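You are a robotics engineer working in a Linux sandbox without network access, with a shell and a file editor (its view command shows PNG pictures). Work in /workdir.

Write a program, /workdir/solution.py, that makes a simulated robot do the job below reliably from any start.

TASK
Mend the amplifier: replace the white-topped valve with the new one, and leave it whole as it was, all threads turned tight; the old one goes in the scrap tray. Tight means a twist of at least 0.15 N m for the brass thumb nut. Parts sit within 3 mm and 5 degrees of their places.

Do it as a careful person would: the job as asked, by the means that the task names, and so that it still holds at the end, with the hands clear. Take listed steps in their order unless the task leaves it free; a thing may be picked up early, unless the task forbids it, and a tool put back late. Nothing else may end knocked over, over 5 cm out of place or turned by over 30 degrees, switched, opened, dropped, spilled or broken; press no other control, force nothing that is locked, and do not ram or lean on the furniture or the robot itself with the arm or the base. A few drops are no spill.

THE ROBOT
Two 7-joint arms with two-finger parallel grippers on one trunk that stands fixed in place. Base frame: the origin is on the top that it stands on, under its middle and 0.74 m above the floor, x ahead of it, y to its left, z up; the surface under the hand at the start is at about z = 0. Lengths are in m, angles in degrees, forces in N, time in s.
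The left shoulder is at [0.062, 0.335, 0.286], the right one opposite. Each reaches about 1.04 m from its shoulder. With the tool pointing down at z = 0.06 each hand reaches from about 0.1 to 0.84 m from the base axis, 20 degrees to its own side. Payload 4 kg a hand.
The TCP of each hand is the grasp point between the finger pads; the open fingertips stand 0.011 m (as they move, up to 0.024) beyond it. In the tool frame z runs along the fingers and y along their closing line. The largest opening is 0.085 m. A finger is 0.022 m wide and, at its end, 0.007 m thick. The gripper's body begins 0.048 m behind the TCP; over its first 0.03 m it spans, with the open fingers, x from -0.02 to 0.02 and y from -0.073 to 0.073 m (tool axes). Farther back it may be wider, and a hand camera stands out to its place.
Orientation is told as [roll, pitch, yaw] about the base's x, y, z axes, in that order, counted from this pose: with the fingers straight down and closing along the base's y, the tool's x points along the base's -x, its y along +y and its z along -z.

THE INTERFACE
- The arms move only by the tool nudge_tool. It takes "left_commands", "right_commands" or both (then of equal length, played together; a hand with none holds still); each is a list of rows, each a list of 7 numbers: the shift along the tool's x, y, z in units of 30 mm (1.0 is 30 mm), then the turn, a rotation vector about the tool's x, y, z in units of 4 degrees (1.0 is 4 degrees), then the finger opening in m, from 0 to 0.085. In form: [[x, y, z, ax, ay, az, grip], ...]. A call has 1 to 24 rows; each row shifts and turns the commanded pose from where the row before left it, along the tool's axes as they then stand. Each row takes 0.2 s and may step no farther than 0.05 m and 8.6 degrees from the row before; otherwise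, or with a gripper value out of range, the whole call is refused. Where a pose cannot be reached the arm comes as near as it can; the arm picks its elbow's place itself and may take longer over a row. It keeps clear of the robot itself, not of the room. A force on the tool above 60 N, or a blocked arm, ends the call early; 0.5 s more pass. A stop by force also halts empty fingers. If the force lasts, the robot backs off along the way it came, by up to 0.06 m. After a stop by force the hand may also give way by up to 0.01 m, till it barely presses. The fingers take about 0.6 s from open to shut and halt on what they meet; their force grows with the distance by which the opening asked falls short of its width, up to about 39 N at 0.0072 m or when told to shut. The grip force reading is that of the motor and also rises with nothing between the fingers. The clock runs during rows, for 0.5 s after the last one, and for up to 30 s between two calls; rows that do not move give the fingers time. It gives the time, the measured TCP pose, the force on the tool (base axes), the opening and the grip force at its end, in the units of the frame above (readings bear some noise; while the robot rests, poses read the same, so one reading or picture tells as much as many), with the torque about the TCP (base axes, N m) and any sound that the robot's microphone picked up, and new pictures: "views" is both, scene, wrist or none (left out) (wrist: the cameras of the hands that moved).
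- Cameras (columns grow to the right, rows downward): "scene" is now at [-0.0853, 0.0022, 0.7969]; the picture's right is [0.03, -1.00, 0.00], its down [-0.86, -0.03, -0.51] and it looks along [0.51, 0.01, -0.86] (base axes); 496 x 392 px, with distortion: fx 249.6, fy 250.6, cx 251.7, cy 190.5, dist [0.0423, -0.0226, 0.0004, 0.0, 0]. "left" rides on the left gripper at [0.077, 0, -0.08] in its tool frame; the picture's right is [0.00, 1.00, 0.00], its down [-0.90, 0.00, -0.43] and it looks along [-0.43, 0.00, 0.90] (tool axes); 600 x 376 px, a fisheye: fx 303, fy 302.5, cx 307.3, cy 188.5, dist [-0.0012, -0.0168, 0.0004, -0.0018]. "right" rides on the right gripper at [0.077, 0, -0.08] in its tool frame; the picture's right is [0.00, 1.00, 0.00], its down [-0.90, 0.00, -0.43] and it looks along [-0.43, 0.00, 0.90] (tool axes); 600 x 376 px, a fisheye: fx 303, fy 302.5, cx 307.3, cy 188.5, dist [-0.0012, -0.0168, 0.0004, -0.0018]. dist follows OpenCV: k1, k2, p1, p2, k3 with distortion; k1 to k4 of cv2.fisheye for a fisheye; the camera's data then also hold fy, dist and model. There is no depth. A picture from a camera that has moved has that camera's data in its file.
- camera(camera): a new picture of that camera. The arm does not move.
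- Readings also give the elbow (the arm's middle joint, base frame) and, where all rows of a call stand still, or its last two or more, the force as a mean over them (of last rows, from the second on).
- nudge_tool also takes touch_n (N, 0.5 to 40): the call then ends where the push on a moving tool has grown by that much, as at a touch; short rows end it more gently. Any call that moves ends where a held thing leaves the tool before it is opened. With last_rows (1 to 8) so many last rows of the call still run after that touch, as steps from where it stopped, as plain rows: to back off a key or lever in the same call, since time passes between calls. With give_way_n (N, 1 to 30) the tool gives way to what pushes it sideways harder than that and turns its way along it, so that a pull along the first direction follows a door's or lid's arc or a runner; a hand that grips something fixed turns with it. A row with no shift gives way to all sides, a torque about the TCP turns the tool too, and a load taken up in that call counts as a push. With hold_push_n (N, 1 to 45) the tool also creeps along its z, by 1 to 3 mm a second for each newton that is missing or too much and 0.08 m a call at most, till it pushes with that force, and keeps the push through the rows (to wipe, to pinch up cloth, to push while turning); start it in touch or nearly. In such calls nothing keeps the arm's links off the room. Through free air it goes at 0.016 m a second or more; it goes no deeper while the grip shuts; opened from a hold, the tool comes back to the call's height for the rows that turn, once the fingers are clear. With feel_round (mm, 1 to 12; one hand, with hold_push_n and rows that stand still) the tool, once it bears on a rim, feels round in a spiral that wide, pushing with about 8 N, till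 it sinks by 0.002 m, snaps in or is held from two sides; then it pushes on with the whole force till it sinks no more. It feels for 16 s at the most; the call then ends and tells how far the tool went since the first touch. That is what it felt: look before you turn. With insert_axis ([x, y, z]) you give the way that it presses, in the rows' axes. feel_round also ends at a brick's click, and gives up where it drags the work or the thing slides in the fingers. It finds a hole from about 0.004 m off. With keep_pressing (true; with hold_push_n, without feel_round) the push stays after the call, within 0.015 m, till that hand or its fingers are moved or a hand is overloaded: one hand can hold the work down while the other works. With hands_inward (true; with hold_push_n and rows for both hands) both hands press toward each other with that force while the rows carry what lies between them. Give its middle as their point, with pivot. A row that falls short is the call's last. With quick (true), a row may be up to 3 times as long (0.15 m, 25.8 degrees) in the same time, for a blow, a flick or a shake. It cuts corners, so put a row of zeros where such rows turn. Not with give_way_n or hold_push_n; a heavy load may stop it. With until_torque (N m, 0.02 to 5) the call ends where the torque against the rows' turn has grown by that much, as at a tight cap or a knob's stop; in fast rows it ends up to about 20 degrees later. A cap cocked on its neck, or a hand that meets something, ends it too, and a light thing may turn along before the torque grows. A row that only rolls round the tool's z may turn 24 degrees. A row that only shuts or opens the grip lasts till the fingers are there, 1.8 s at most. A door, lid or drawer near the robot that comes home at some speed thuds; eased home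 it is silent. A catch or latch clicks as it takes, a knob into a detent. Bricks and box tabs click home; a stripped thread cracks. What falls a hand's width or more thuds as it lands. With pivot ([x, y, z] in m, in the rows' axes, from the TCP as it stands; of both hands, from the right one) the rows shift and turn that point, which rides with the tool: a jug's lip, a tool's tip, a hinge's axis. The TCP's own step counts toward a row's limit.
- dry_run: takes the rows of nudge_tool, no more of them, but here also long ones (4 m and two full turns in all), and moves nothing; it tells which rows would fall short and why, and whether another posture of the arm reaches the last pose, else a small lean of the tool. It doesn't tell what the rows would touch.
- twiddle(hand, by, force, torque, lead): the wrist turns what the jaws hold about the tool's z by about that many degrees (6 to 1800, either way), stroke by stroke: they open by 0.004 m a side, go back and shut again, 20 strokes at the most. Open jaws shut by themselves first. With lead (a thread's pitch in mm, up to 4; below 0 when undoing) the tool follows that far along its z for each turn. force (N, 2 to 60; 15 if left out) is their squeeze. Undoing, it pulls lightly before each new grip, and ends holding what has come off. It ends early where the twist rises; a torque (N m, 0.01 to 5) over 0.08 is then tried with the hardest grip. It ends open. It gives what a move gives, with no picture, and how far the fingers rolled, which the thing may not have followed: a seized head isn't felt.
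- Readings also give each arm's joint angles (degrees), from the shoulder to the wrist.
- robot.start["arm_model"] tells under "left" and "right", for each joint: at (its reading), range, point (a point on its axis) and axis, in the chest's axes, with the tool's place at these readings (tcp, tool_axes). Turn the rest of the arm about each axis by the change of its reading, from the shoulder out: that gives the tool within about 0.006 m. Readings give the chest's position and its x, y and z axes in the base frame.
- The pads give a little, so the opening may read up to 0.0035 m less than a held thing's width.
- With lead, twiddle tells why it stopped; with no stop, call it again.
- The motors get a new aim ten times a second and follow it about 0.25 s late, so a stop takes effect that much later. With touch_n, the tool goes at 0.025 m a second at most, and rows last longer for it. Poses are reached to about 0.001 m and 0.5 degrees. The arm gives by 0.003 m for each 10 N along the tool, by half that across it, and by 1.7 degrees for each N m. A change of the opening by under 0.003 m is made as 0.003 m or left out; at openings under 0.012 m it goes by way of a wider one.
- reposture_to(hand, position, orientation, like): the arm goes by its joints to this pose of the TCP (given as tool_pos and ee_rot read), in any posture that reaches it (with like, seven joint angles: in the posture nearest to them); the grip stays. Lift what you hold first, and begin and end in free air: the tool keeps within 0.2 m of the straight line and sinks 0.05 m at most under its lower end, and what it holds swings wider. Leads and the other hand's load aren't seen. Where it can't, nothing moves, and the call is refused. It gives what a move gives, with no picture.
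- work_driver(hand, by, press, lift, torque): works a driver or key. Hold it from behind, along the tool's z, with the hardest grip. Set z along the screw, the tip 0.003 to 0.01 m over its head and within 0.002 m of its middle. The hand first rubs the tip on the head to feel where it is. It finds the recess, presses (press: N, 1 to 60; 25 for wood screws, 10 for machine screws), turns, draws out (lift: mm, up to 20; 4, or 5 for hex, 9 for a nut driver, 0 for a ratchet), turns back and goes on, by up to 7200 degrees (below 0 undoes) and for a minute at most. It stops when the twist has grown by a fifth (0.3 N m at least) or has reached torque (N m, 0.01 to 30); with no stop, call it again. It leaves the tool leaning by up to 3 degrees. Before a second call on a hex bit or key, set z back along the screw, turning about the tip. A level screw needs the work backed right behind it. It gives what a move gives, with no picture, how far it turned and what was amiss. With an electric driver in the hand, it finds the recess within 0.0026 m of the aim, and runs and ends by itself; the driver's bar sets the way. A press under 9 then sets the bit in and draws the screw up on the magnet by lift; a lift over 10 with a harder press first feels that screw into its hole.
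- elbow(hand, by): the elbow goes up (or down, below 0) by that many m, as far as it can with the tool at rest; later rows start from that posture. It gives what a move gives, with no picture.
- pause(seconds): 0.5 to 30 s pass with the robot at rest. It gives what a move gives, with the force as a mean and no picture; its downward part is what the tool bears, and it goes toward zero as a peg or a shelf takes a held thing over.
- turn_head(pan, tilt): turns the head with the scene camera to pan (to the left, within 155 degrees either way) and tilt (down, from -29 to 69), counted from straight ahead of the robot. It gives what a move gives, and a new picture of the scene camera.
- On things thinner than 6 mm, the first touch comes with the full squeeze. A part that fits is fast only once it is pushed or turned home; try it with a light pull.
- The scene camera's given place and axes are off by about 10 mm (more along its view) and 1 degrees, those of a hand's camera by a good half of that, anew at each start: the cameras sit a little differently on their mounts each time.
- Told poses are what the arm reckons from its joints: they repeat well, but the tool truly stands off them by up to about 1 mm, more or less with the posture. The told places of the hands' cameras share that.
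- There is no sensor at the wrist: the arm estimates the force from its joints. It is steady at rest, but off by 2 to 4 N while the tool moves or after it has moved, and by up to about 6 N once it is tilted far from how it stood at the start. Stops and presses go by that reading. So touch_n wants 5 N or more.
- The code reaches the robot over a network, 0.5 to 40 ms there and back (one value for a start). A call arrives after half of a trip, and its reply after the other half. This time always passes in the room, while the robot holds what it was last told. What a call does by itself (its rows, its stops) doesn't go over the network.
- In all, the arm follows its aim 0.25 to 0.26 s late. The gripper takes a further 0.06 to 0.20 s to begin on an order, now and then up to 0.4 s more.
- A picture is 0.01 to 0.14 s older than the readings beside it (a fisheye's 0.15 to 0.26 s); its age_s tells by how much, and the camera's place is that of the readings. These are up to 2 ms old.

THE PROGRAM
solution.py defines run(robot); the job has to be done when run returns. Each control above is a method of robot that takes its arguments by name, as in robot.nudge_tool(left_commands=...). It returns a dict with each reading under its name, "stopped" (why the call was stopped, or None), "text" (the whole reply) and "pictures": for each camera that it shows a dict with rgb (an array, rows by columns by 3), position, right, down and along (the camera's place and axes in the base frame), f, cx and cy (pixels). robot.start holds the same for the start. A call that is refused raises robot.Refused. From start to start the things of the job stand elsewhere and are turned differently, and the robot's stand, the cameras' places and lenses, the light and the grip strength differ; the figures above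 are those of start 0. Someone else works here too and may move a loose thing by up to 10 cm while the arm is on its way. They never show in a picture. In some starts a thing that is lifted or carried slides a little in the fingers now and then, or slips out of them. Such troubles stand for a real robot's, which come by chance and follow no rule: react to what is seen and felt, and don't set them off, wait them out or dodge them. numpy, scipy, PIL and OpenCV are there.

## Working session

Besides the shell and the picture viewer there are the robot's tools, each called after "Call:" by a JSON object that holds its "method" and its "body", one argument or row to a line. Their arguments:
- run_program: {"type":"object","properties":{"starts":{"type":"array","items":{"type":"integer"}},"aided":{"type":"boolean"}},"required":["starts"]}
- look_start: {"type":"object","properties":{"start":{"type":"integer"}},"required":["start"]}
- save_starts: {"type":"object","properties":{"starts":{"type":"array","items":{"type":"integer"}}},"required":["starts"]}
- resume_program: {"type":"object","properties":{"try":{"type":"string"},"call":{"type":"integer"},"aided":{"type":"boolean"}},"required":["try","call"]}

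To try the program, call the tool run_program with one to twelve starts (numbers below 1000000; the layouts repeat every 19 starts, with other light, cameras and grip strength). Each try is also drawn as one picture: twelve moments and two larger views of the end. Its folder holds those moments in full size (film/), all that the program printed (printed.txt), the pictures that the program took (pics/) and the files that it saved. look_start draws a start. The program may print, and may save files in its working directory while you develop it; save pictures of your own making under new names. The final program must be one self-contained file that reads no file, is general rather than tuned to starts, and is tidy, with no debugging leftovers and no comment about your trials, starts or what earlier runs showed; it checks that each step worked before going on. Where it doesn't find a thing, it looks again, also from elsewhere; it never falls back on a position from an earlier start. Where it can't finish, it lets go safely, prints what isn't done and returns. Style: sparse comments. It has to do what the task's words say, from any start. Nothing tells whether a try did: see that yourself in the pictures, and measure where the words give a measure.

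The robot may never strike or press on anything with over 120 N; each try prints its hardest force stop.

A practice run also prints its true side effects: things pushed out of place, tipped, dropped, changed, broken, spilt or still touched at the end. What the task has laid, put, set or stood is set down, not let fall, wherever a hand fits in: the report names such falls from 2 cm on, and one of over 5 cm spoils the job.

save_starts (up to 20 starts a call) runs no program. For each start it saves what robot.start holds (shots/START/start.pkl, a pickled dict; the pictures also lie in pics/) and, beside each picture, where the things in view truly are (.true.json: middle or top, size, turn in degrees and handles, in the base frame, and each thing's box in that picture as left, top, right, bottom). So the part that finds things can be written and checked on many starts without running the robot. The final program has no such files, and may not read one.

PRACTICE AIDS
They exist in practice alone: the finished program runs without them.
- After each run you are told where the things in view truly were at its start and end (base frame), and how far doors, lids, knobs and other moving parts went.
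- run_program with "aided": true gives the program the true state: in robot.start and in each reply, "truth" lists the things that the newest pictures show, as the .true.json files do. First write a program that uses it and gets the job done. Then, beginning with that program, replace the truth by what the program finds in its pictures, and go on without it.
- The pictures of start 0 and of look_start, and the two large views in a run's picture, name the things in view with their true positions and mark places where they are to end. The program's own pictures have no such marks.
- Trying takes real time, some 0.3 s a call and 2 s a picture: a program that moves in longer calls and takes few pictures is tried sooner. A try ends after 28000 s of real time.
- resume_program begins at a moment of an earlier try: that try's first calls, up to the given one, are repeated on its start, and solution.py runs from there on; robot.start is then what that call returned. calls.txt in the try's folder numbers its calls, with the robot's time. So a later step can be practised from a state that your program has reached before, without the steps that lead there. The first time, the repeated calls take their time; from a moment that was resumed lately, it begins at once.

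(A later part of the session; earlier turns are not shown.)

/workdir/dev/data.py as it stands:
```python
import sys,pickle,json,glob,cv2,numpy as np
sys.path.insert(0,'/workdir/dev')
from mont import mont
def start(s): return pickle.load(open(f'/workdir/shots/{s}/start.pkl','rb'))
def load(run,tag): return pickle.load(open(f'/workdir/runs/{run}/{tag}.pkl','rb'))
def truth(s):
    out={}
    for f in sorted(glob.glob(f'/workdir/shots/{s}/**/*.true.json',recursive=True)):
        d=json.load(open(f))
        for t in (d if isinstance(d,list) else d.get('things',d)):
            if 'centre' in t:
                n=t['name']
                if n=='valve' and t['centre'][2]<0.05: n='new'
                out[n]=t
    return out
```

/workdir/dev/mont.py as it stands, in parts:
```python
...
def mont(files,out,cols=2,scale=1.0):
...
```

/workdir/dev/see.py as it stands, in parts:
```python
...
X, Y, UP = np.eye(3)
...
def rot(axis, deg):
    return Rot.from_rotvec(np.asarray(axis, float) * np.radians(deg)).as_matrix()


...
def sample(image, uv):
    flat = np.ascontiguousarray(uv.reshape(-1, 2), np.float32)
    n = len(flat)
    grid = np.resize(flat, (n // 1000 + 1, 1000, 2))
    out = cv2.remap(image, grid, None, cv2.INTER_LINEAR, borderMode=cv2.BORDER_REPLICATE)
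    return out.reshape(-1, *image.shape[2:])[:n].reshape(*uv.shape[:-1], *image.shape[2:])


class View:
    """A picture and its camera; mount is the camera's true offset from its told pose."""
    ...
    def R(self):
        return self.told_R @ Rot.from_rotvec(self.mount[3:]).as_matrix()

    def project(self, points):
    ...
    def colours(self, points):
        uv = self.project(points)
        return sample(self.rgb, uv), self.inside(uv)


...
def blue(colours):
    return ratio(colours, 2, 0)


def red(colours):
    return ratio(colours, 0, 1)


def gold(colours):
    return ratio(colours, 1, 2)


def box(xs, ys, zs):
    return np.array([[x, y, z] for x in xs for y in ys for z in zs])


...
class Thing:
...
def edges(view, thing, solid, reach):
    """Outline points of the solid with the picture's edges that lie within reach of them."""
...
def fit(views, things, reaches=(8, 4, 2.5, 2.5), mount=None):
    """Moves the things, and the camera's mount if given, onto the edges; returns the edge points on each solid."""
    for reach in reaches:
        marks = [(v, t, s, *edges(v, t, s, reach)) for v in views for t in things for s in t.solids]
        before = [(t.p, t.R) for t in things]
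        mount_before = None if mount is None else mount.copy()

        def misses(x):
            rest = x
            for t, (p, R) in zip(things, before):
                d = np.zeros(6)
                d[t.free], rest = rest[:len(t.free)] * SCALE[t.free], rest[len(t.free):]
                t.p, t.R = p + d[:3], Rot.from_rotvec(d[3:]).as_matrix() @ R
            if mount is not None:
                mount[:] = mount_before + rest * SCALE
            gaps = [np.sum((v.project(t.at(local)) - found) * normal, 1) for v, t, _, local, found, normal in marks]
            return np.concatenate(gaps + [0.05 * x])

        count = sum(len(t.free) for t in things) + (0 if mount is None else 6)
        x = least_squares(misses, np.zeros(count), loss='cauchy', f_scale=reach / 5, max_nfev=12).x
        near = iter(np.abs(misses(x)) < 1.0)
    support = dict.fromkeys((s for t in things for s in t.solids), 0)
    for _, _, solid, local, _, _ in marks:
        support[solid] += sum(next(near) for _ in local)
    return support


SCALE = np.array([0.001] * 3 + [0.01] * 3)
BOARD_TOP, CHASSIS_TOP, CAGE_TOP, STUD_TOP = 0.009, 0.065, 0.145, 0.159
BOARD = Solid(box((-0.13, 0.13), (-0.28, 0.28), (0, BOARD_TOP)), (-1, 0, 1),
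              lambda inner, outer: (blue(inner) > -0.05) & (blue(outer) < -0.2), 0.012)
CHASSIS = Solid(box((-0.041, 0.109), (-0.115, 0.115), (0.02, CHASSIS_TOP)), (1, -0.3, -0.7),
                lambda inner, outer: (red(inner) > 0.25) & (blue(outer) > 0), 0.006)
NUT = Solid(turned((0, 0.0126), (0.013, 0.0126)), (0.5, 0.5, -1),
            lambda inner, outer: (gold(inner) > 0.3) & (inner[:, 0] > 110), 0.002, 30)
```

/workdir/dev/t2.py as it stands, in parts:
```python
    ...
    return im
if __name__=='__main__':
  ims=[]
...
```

View /workdir/v/a.png

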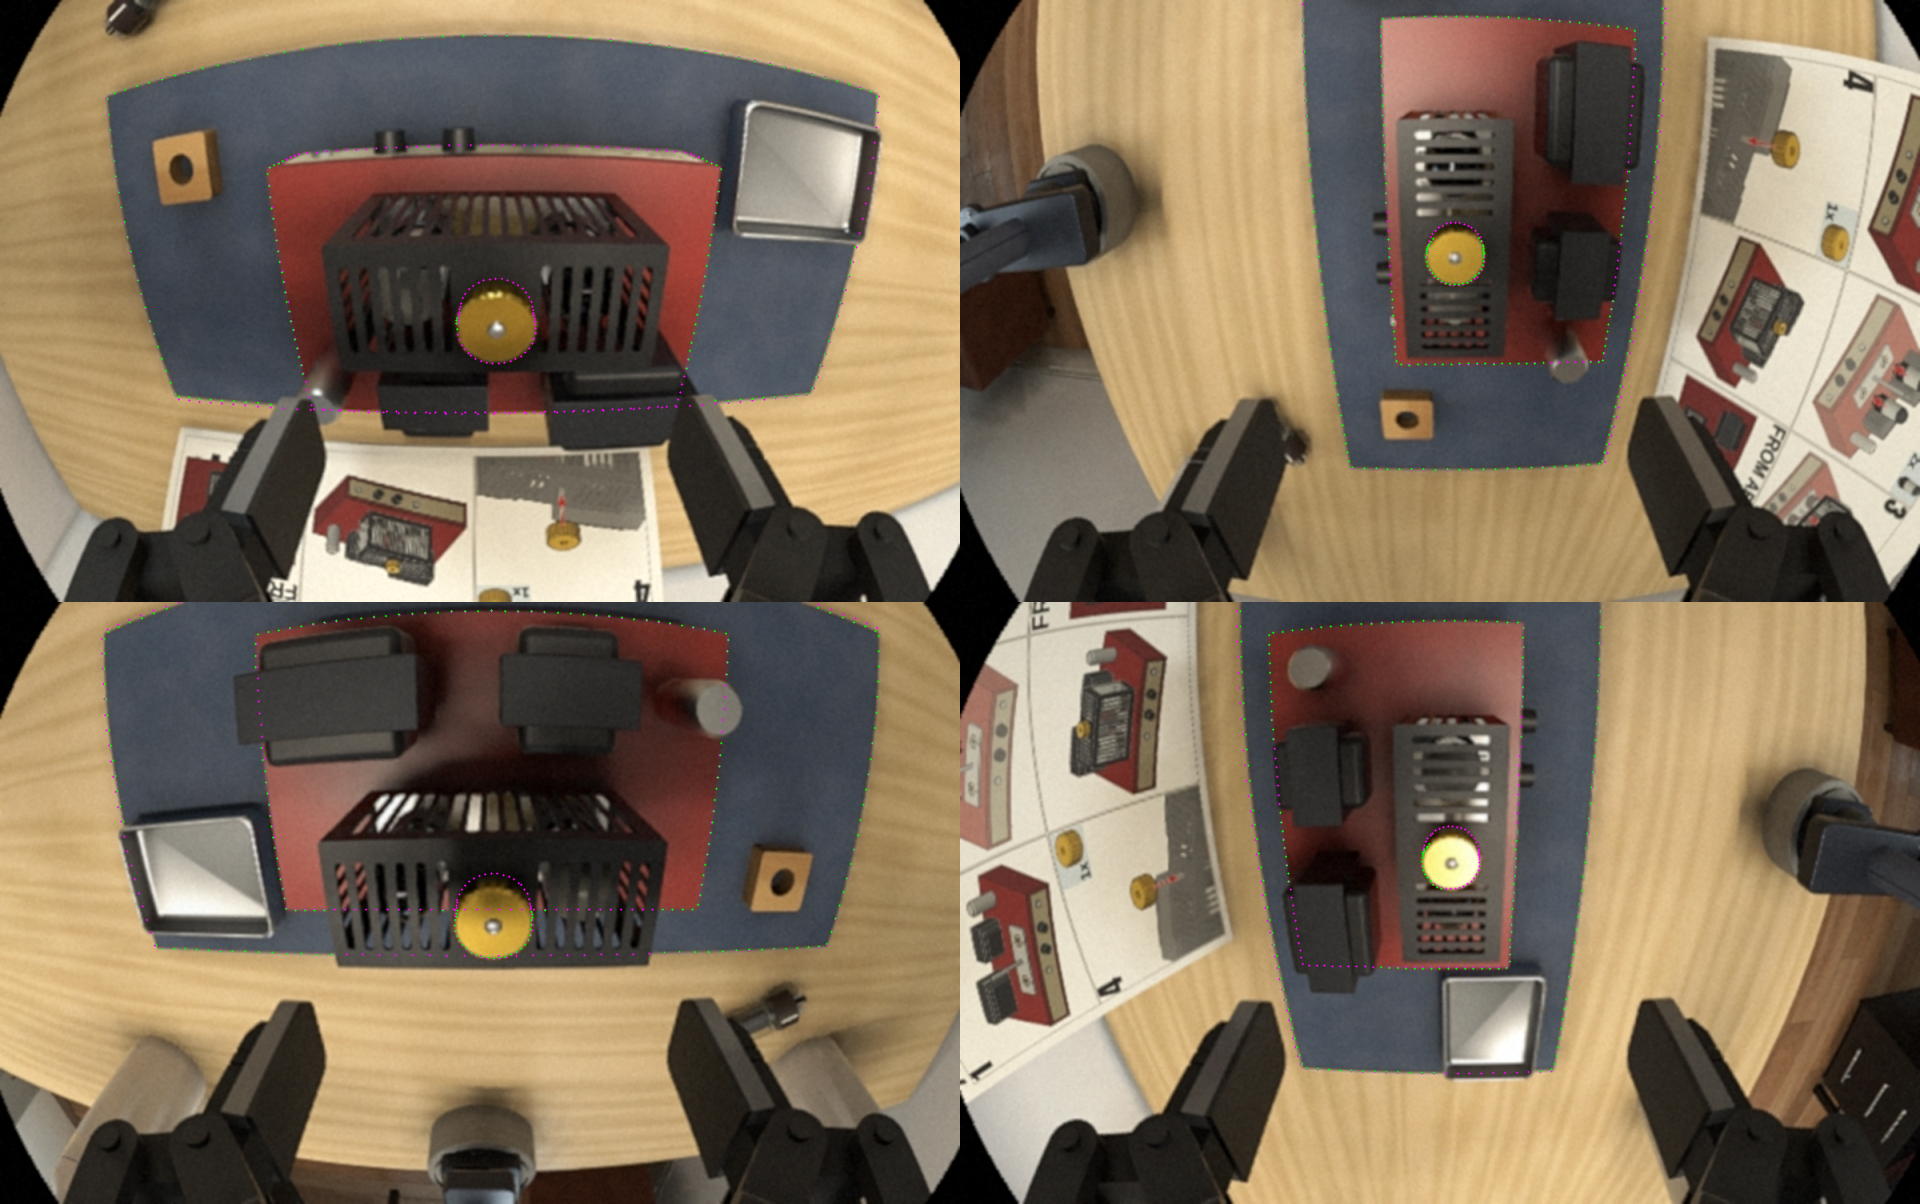

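```bash
cd /workdir; python3 - <<'EOF'
import re
s=open('dev/see.py').read()
s=s.replace("""            return np.concatenate(gaps + [0.05 * x])
""","""            doubt = [] if mount is None else [0.3 * mount / MOUNT_SPREAD]
            return np.concatenate(gaps + doubt + [0.05 * x])
""")
s=s.replace("SCALE = np.array([0.001] * 3 + [0.01] * 3)\n","SCALE = np.array([0.001] * 3 + [0.01] * 3)\nMOUNT_SPREAD = np.array([0.005] * 3 + [0.006] * 3)\n")
s=s.replace("x = least_squares(misses, np.zeros(count), loss='cauchy', f_scale=reach / 5, max_nfev=12).x","x = least_squares(misses, np.zeros(count), loss='soft_l1', f_scale=reach / 8, max_nfev=12).x")
open('dev/see.py','w').write(s)
EOF
cat > dev/t3.py <<'EOF'
from t2 import *
R0=np.diag([-1.,1,-1])
ims=[]
for s in (1,3,4,8,9,13):
    S=np.array(truth(s)['brass thumb nut']['centre'])*[1,1,0]
    for side in ('left','right'):
        m=np.zeros(6)
        D=[load(f'012_start{s}',f'{side}{i}') for i in range(4)]
        vs=[View(d['pic'],m) for d in D]
        board=Thing([BOARD],S+[0.024+0.003,0.003,0],rot(UP,1)); amp=Thing([CHASSIS],S+[0.003,-0.002,0],rot(UP,-1)); nut=Thing([NUT],S+[0.002,0,CAGE_TOP],np.eye(3),(0,1))
        fit(vs,[board,amp],(16,8),m)
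        sup=fit(vs,[board,amp,nut],(8,4,2.5,2.5),m)
        print(s,side,'mount',m[:3]*1000,np.degrees(m[3:]),'board',(board.p-S)[:2]*1000,round(board.yaw,2),'amp',(amp.p-S)[:2]*1000,round(amp.yaw,2),'nut',(nut.p-S)[:2]*1000,[int(x) for x in sup.values()])
        d=D[2];v=vs[2]
        p=np.array(d[side+'_tool_pos']);R=Rot.from_euler('xyz',d[side+'_ee_rot'],degrees=True).as_matrix()@R0
        k=4
        im=cv2.resize(v.rgb[:,:,::-1].astype(np.uint8),None,fx=k,fy=k,interpolation=cv2.INTER_CUBIC)
        for sg in (-1,1):
            B=box((-.011,.011),(sg*0.0426,sg*0.0496),(0.011,-0.02))
            for uv in v.project(p+B@R.T): cv2.circle(im,tuple(int((x+.5)*k) for x in uv),3,(0,0,255),-1)
        ims.append(np.hstack([im[230*k:340*k,140*k:220*k],im[230*k:340*k,400*k:480*k]]))
mont(ims,'/workdir/v/a.png',3,0.9)
EOF
python3 dev/t3.py
```

```text
1 left mount [ 8.93 -1.96  6.01] [-0.6  -0.14  0.07] board [25.31  0.27] -0.25 amp [0.62 0.58] -0.19 nut [0.32 0.82] [274, 288, 96]
1 right mount [-1.52 -0.29 -1.61] [ 0.08  0.21 -0.04] board [24.92 -1.5 ] 0.27 amp [ 0.37 -1.6 ] 0.38 nut [ 0.05 -1.29] [290, 276, 82]
3 left mount [ 1.07 -5.24 -2.58] [-0.34  0.67  0.29] board [25.5   0.96] 0.35 amp [0.76 0.1 ] 0.38 nut [0.58 0.02] [286, 296, 98]
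3 right mount [  2.58  -1.39 -11.79] [ 0.03  0.18 -0.27] board [24.04  1.79] 0.71 amp [-0.52  1.05] 0.69 nut [-0.7   0.86] [290, 305, 97]
4 left mount [2.09 0.3  9.93] [-0.37  0.32  0.31] board [25.7  0.3] -0.43 amp [0.74 0.11] -0.37 nut [0.59 0.08] [283, 314, 82]
4 right mount [-1.54 -0.03  5.52] [-0.4   0.27 -0.  ] board [25.    2.86] 0.22 amp [0.13 1.68] 0.21 nut [-0.01  1.08] [271, 312, 83]
8 left mount [-4.68 -2.3   3.32] [-0.34 -0.    0.05] board [24.9  0.3] 0.04 amp [0.3  0.35] 0.15 nut [0.26 0.44] [266, 304, 82]
8 right mount [ 12.41   5.53 -13.09] [-0.45  0.21  0.1 ] board [24.89 -1.61] -0.38 amp [ 0.5 -1.4] -0.38 nut [ 0.15 -1.18] [280, 285, 99]
9 left mount [-6.19  1.06 -1.33] [ 0.24  0.   -0.34] board [24.83  0.31] -0.54 amp [0.28 0.6 ] -0.47 nut [0.22 0.7 ] [308, 289, 104]
9 right mount [ 0.02  1.64 -5.15] [0.12 0.51 0.08] board [24.33 -1.24] 0.09 amp [-0.07 -1.19] 0.21 nut [-0.24 -0.78] [320, 282, 88]
13 left mount [ 1.25  0.05 -0.87] [-0.47 -0.49 -0.19] board [24.36  1.13] 0.24 amp [-0.06  0.96] 0.32 nut [-0.09  0.96] [271, 309, 100]
13 right mount [ 2.42 -2.11 -0.04] [-0.2  -0.06 -0.11] board [23.3  -1.73] -0.32 amp [-0.9  -1.41] -0.28 nut [-0.86 -1.61] [267, 256, 67]
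```

View /workdir/v/a.png

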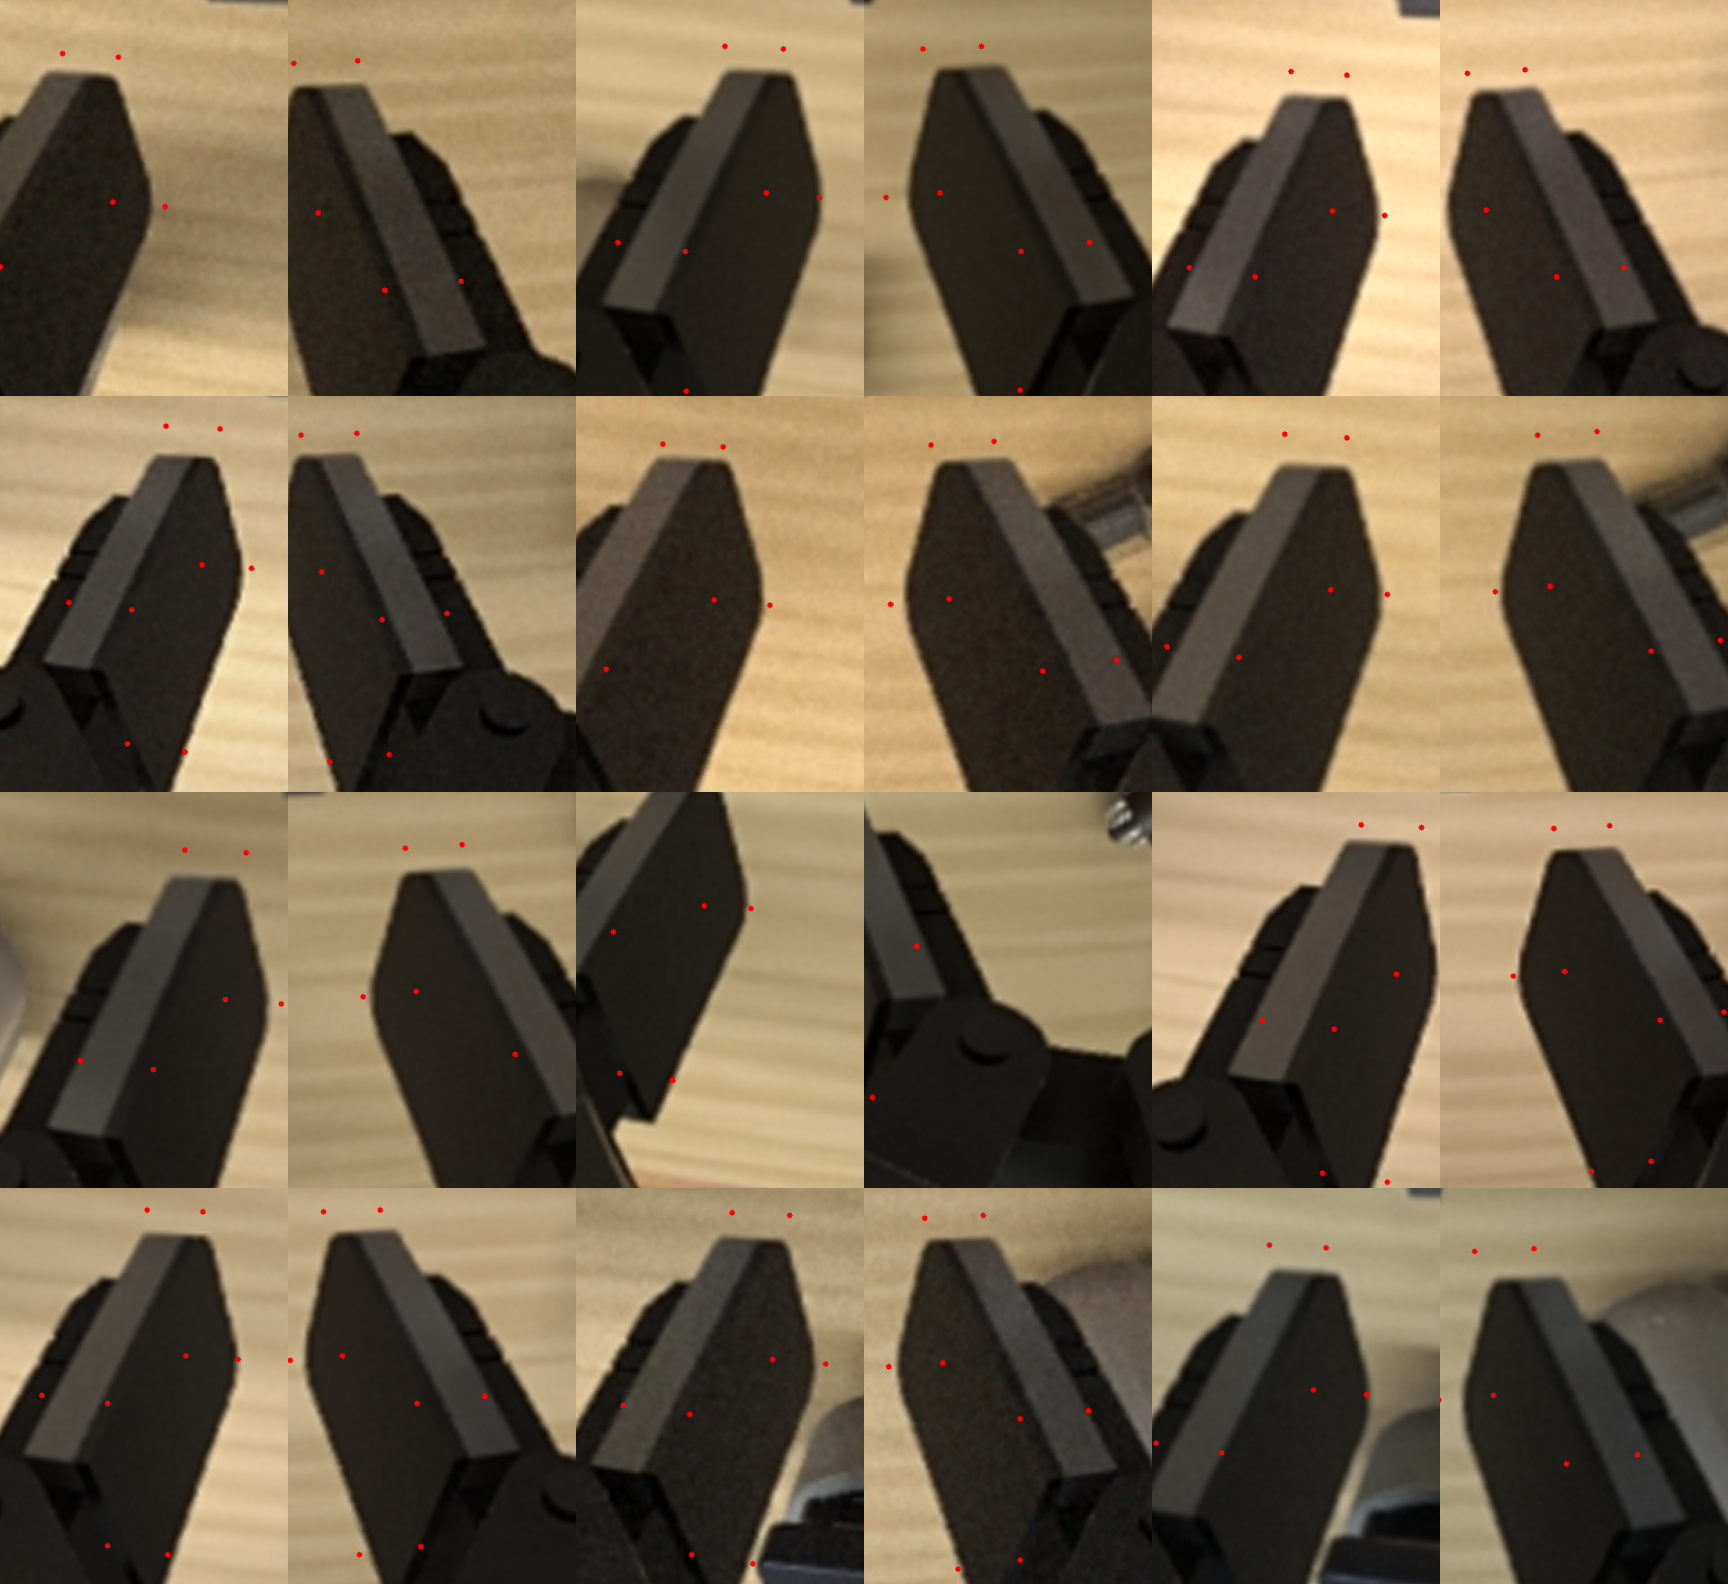

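```bash
cd /workdir; python3 - <<'EOF'
import sys; sys.path.insert(0,'dev')
from t2 import *
import os
ims=[]
for s in (1,3,4,8,9,13):
    c=np.array(truth(s)['new']['centre'])
    for i in range(4):
        f=f'/workdir/runs/012_start{s}/v{i}.pkl'
        if not os.path.exists(f): ims.append(np.zeros((160,160,3),np.uint8)); continue
        d=load(f'012_start{s}',f'v{i}'); v=View(d['pic'],np.zeros(6))
        if s==1: print(d['left_tool_pos'],d['left_ee_rot'],c)
        uv=v.project(c)
        ims.append(cv2.getRectSubPix(d['pic']['rgb'][:,:,::-1].copy(),(160,160),tuple(map(float,uv))))
mont(ims,'v/a.png',6,2)
EOF
```

```text
[0.2686, -0.145, 0.2004] [10.0, -0.2, 179.9] [ 0.27 -0.17  0.03]
[0.2688, -0.1547, 0.1098] [9.9, -0.2, 179.9] [ 0.27 -0.17  0.03]
[0.2689, -0.1547, 0.1101] [-0.2, 10.0, 89.8] [ 0.27 -0.17  0.03]
[0.2688, -0.1544, 0.11] [-9.8, 0.0, 0.0] [ 0.27 -0.17  0.03]
```

View /workdir/v/a.png

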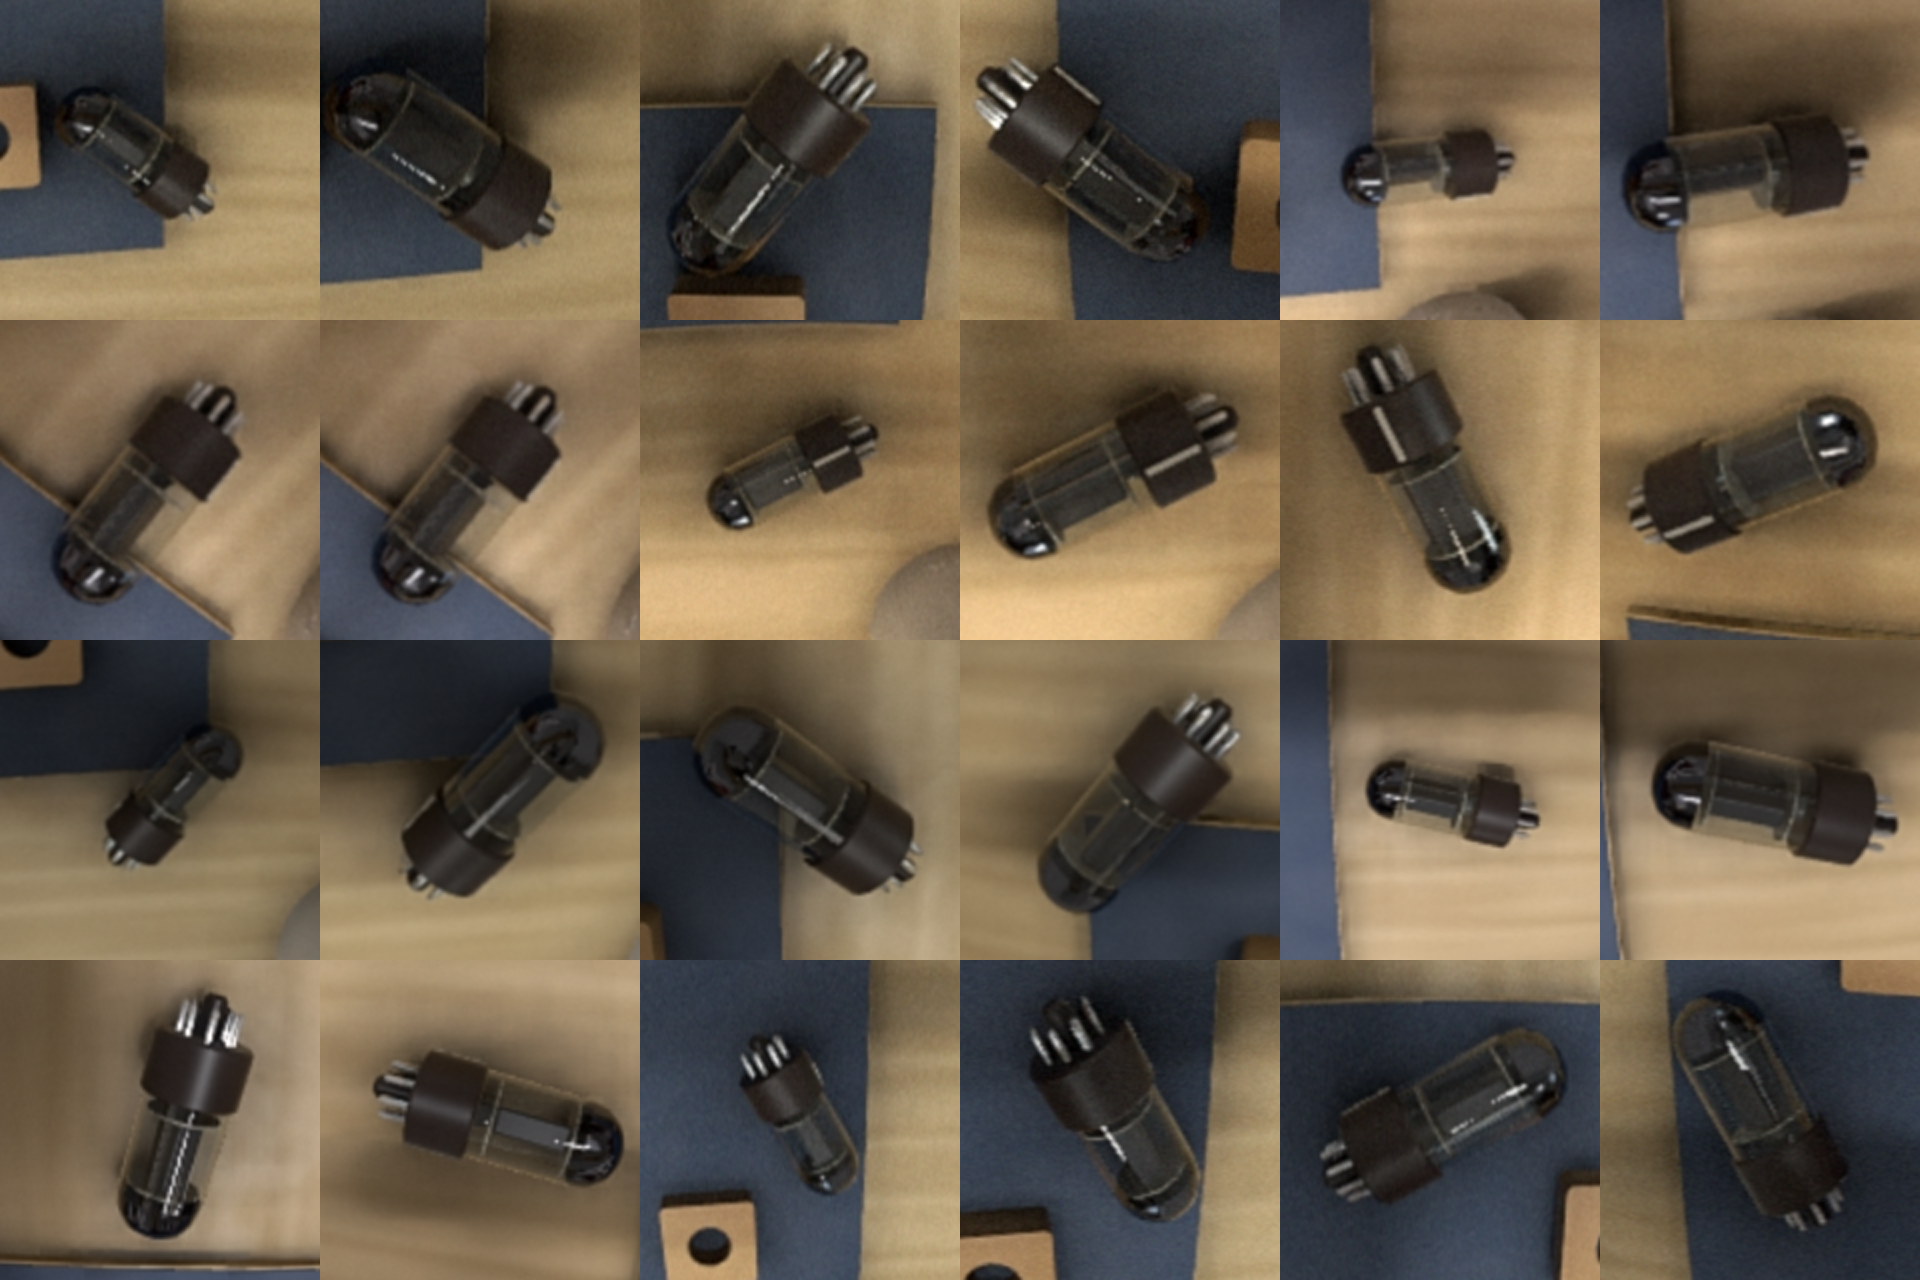

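```bash
cd /workdir; cat > dev/t4.py <<'EOF'
from t2 import *
def calib(s,side):
    S=np.array(truth(s)['brass thumb nut']['centre'])*[1,1,0]
    m=np.zeros(6)
    vs=[View(load(f'012_start{s}',f'{side}{i}')['pic'],m) for i in range(4)]
    board=Thing([BOARD],S+[0.024,0,0],rot(UP,0)); amp=Thing([CHASSIS,],S,rot(UP,0))
    fit(vs,[board,amp],(16,8,4,2.5),m)
    return m,vs,board,amp
if __name__=='__main__':
  L=lambda c:np.array([c.mean(),red(c),gold(c),blue(c)])
  for s in (1,3,4,8,9,13):
    for side in ('left','right'):
        m,vs,board,amp=calib(s,side)
        I,O=[],[]
        for v in vs:
            _,f,n=edges(v,board,BOARD,2.5); I.append(sample(v.rgb,f-6*n));O.append(sample(v.rgb,f+6*n))
        print(s,side,'board',L(np.median(np.vstack(I),0)),'wood',L(np.median(np.vstack(O),0)))
        if side=='left':
            c=np.array(truth(s)['new']['centre'])
            for i in range(2):
                v=View(load(f'012_start{s}',f'v{i}')['pic'],m)
                col,_=v.colours(c+np.random.randn(200,3)*0.003)
                print('      valve centre',L(np.median(col,0)))
EOF
python3 dev/t4.py
```

```text
1 left board [83.51 -0.1  -0.12  0.22] wood [150.02   0.14   0.32  -0.46]
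      valve centre [54.17  0.02  0.07 -0.09]
      valve centre [37.67  0.04  0.11 -0.15]
1 right board [76.59 -0.11 -0.12  0.23] wood [141.78   0.14   0.31  -0.45]
3 left board [88.57 -0.07 -0.16  0.23] wood [156.71   0.17   0.28  -0.45]
      valve centre [59.02  0.06  0.07 -0.13]
      valve centre [41.77  0.07  0.05 -0.12]
3 right board [89.54 -0.11 -0.17  0.28] wood [155.58   0.13   0.28  -0.42]
4 left board [79.63 -0.05 -0.08  0.13] wood [144.01   0.19   0.37  -0.57]
      valve centre [55.67  0.05  0.12 -0.16]
      valve centre [47.04  0.05  0.11 -0.16]
4 right board [81.26 -0.07 -0.1   0.17] wood [147.67   0.17   0.36  -0.53]
8 left board [71.21 -0.12 -0.16  0.28] wood [128.59   0.13   0.29  -0.42]
      valve centre [42.94  0.01  0.04 -0.05]
      valve centre [40.16  0.05  0.06 -0.12]
8 right board [74.47 -0.13 -0.13  0.26] wood [136.08   0.11   0.29  -0.4 ]
9 left board [82.12 -0.11 -0.19  0.3 ] wood [147.76   0.14   0.27  -0.41]
      valve centre [46.87  0.06  0.09 -0.15]
      valve centre [38.83  0.06  0.1  -0.15]
9 right board [83.69 -0.12 -0.19  0.31] wood [143.99   0.13   0.26  -0.39]
13 left board [83.09 -0.13 -0.16  0.29] wood [145.23   0.12   0.28  -0.4 ]
      valve centre [47.23  0.04  0.04 -0.08]
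      valve centre [38.72  0.06  0.07 -0.14]
13 right board [76.21 -0.17 -0.21  0.39] wood [132.04   0.08   0.24  -0.31]
```

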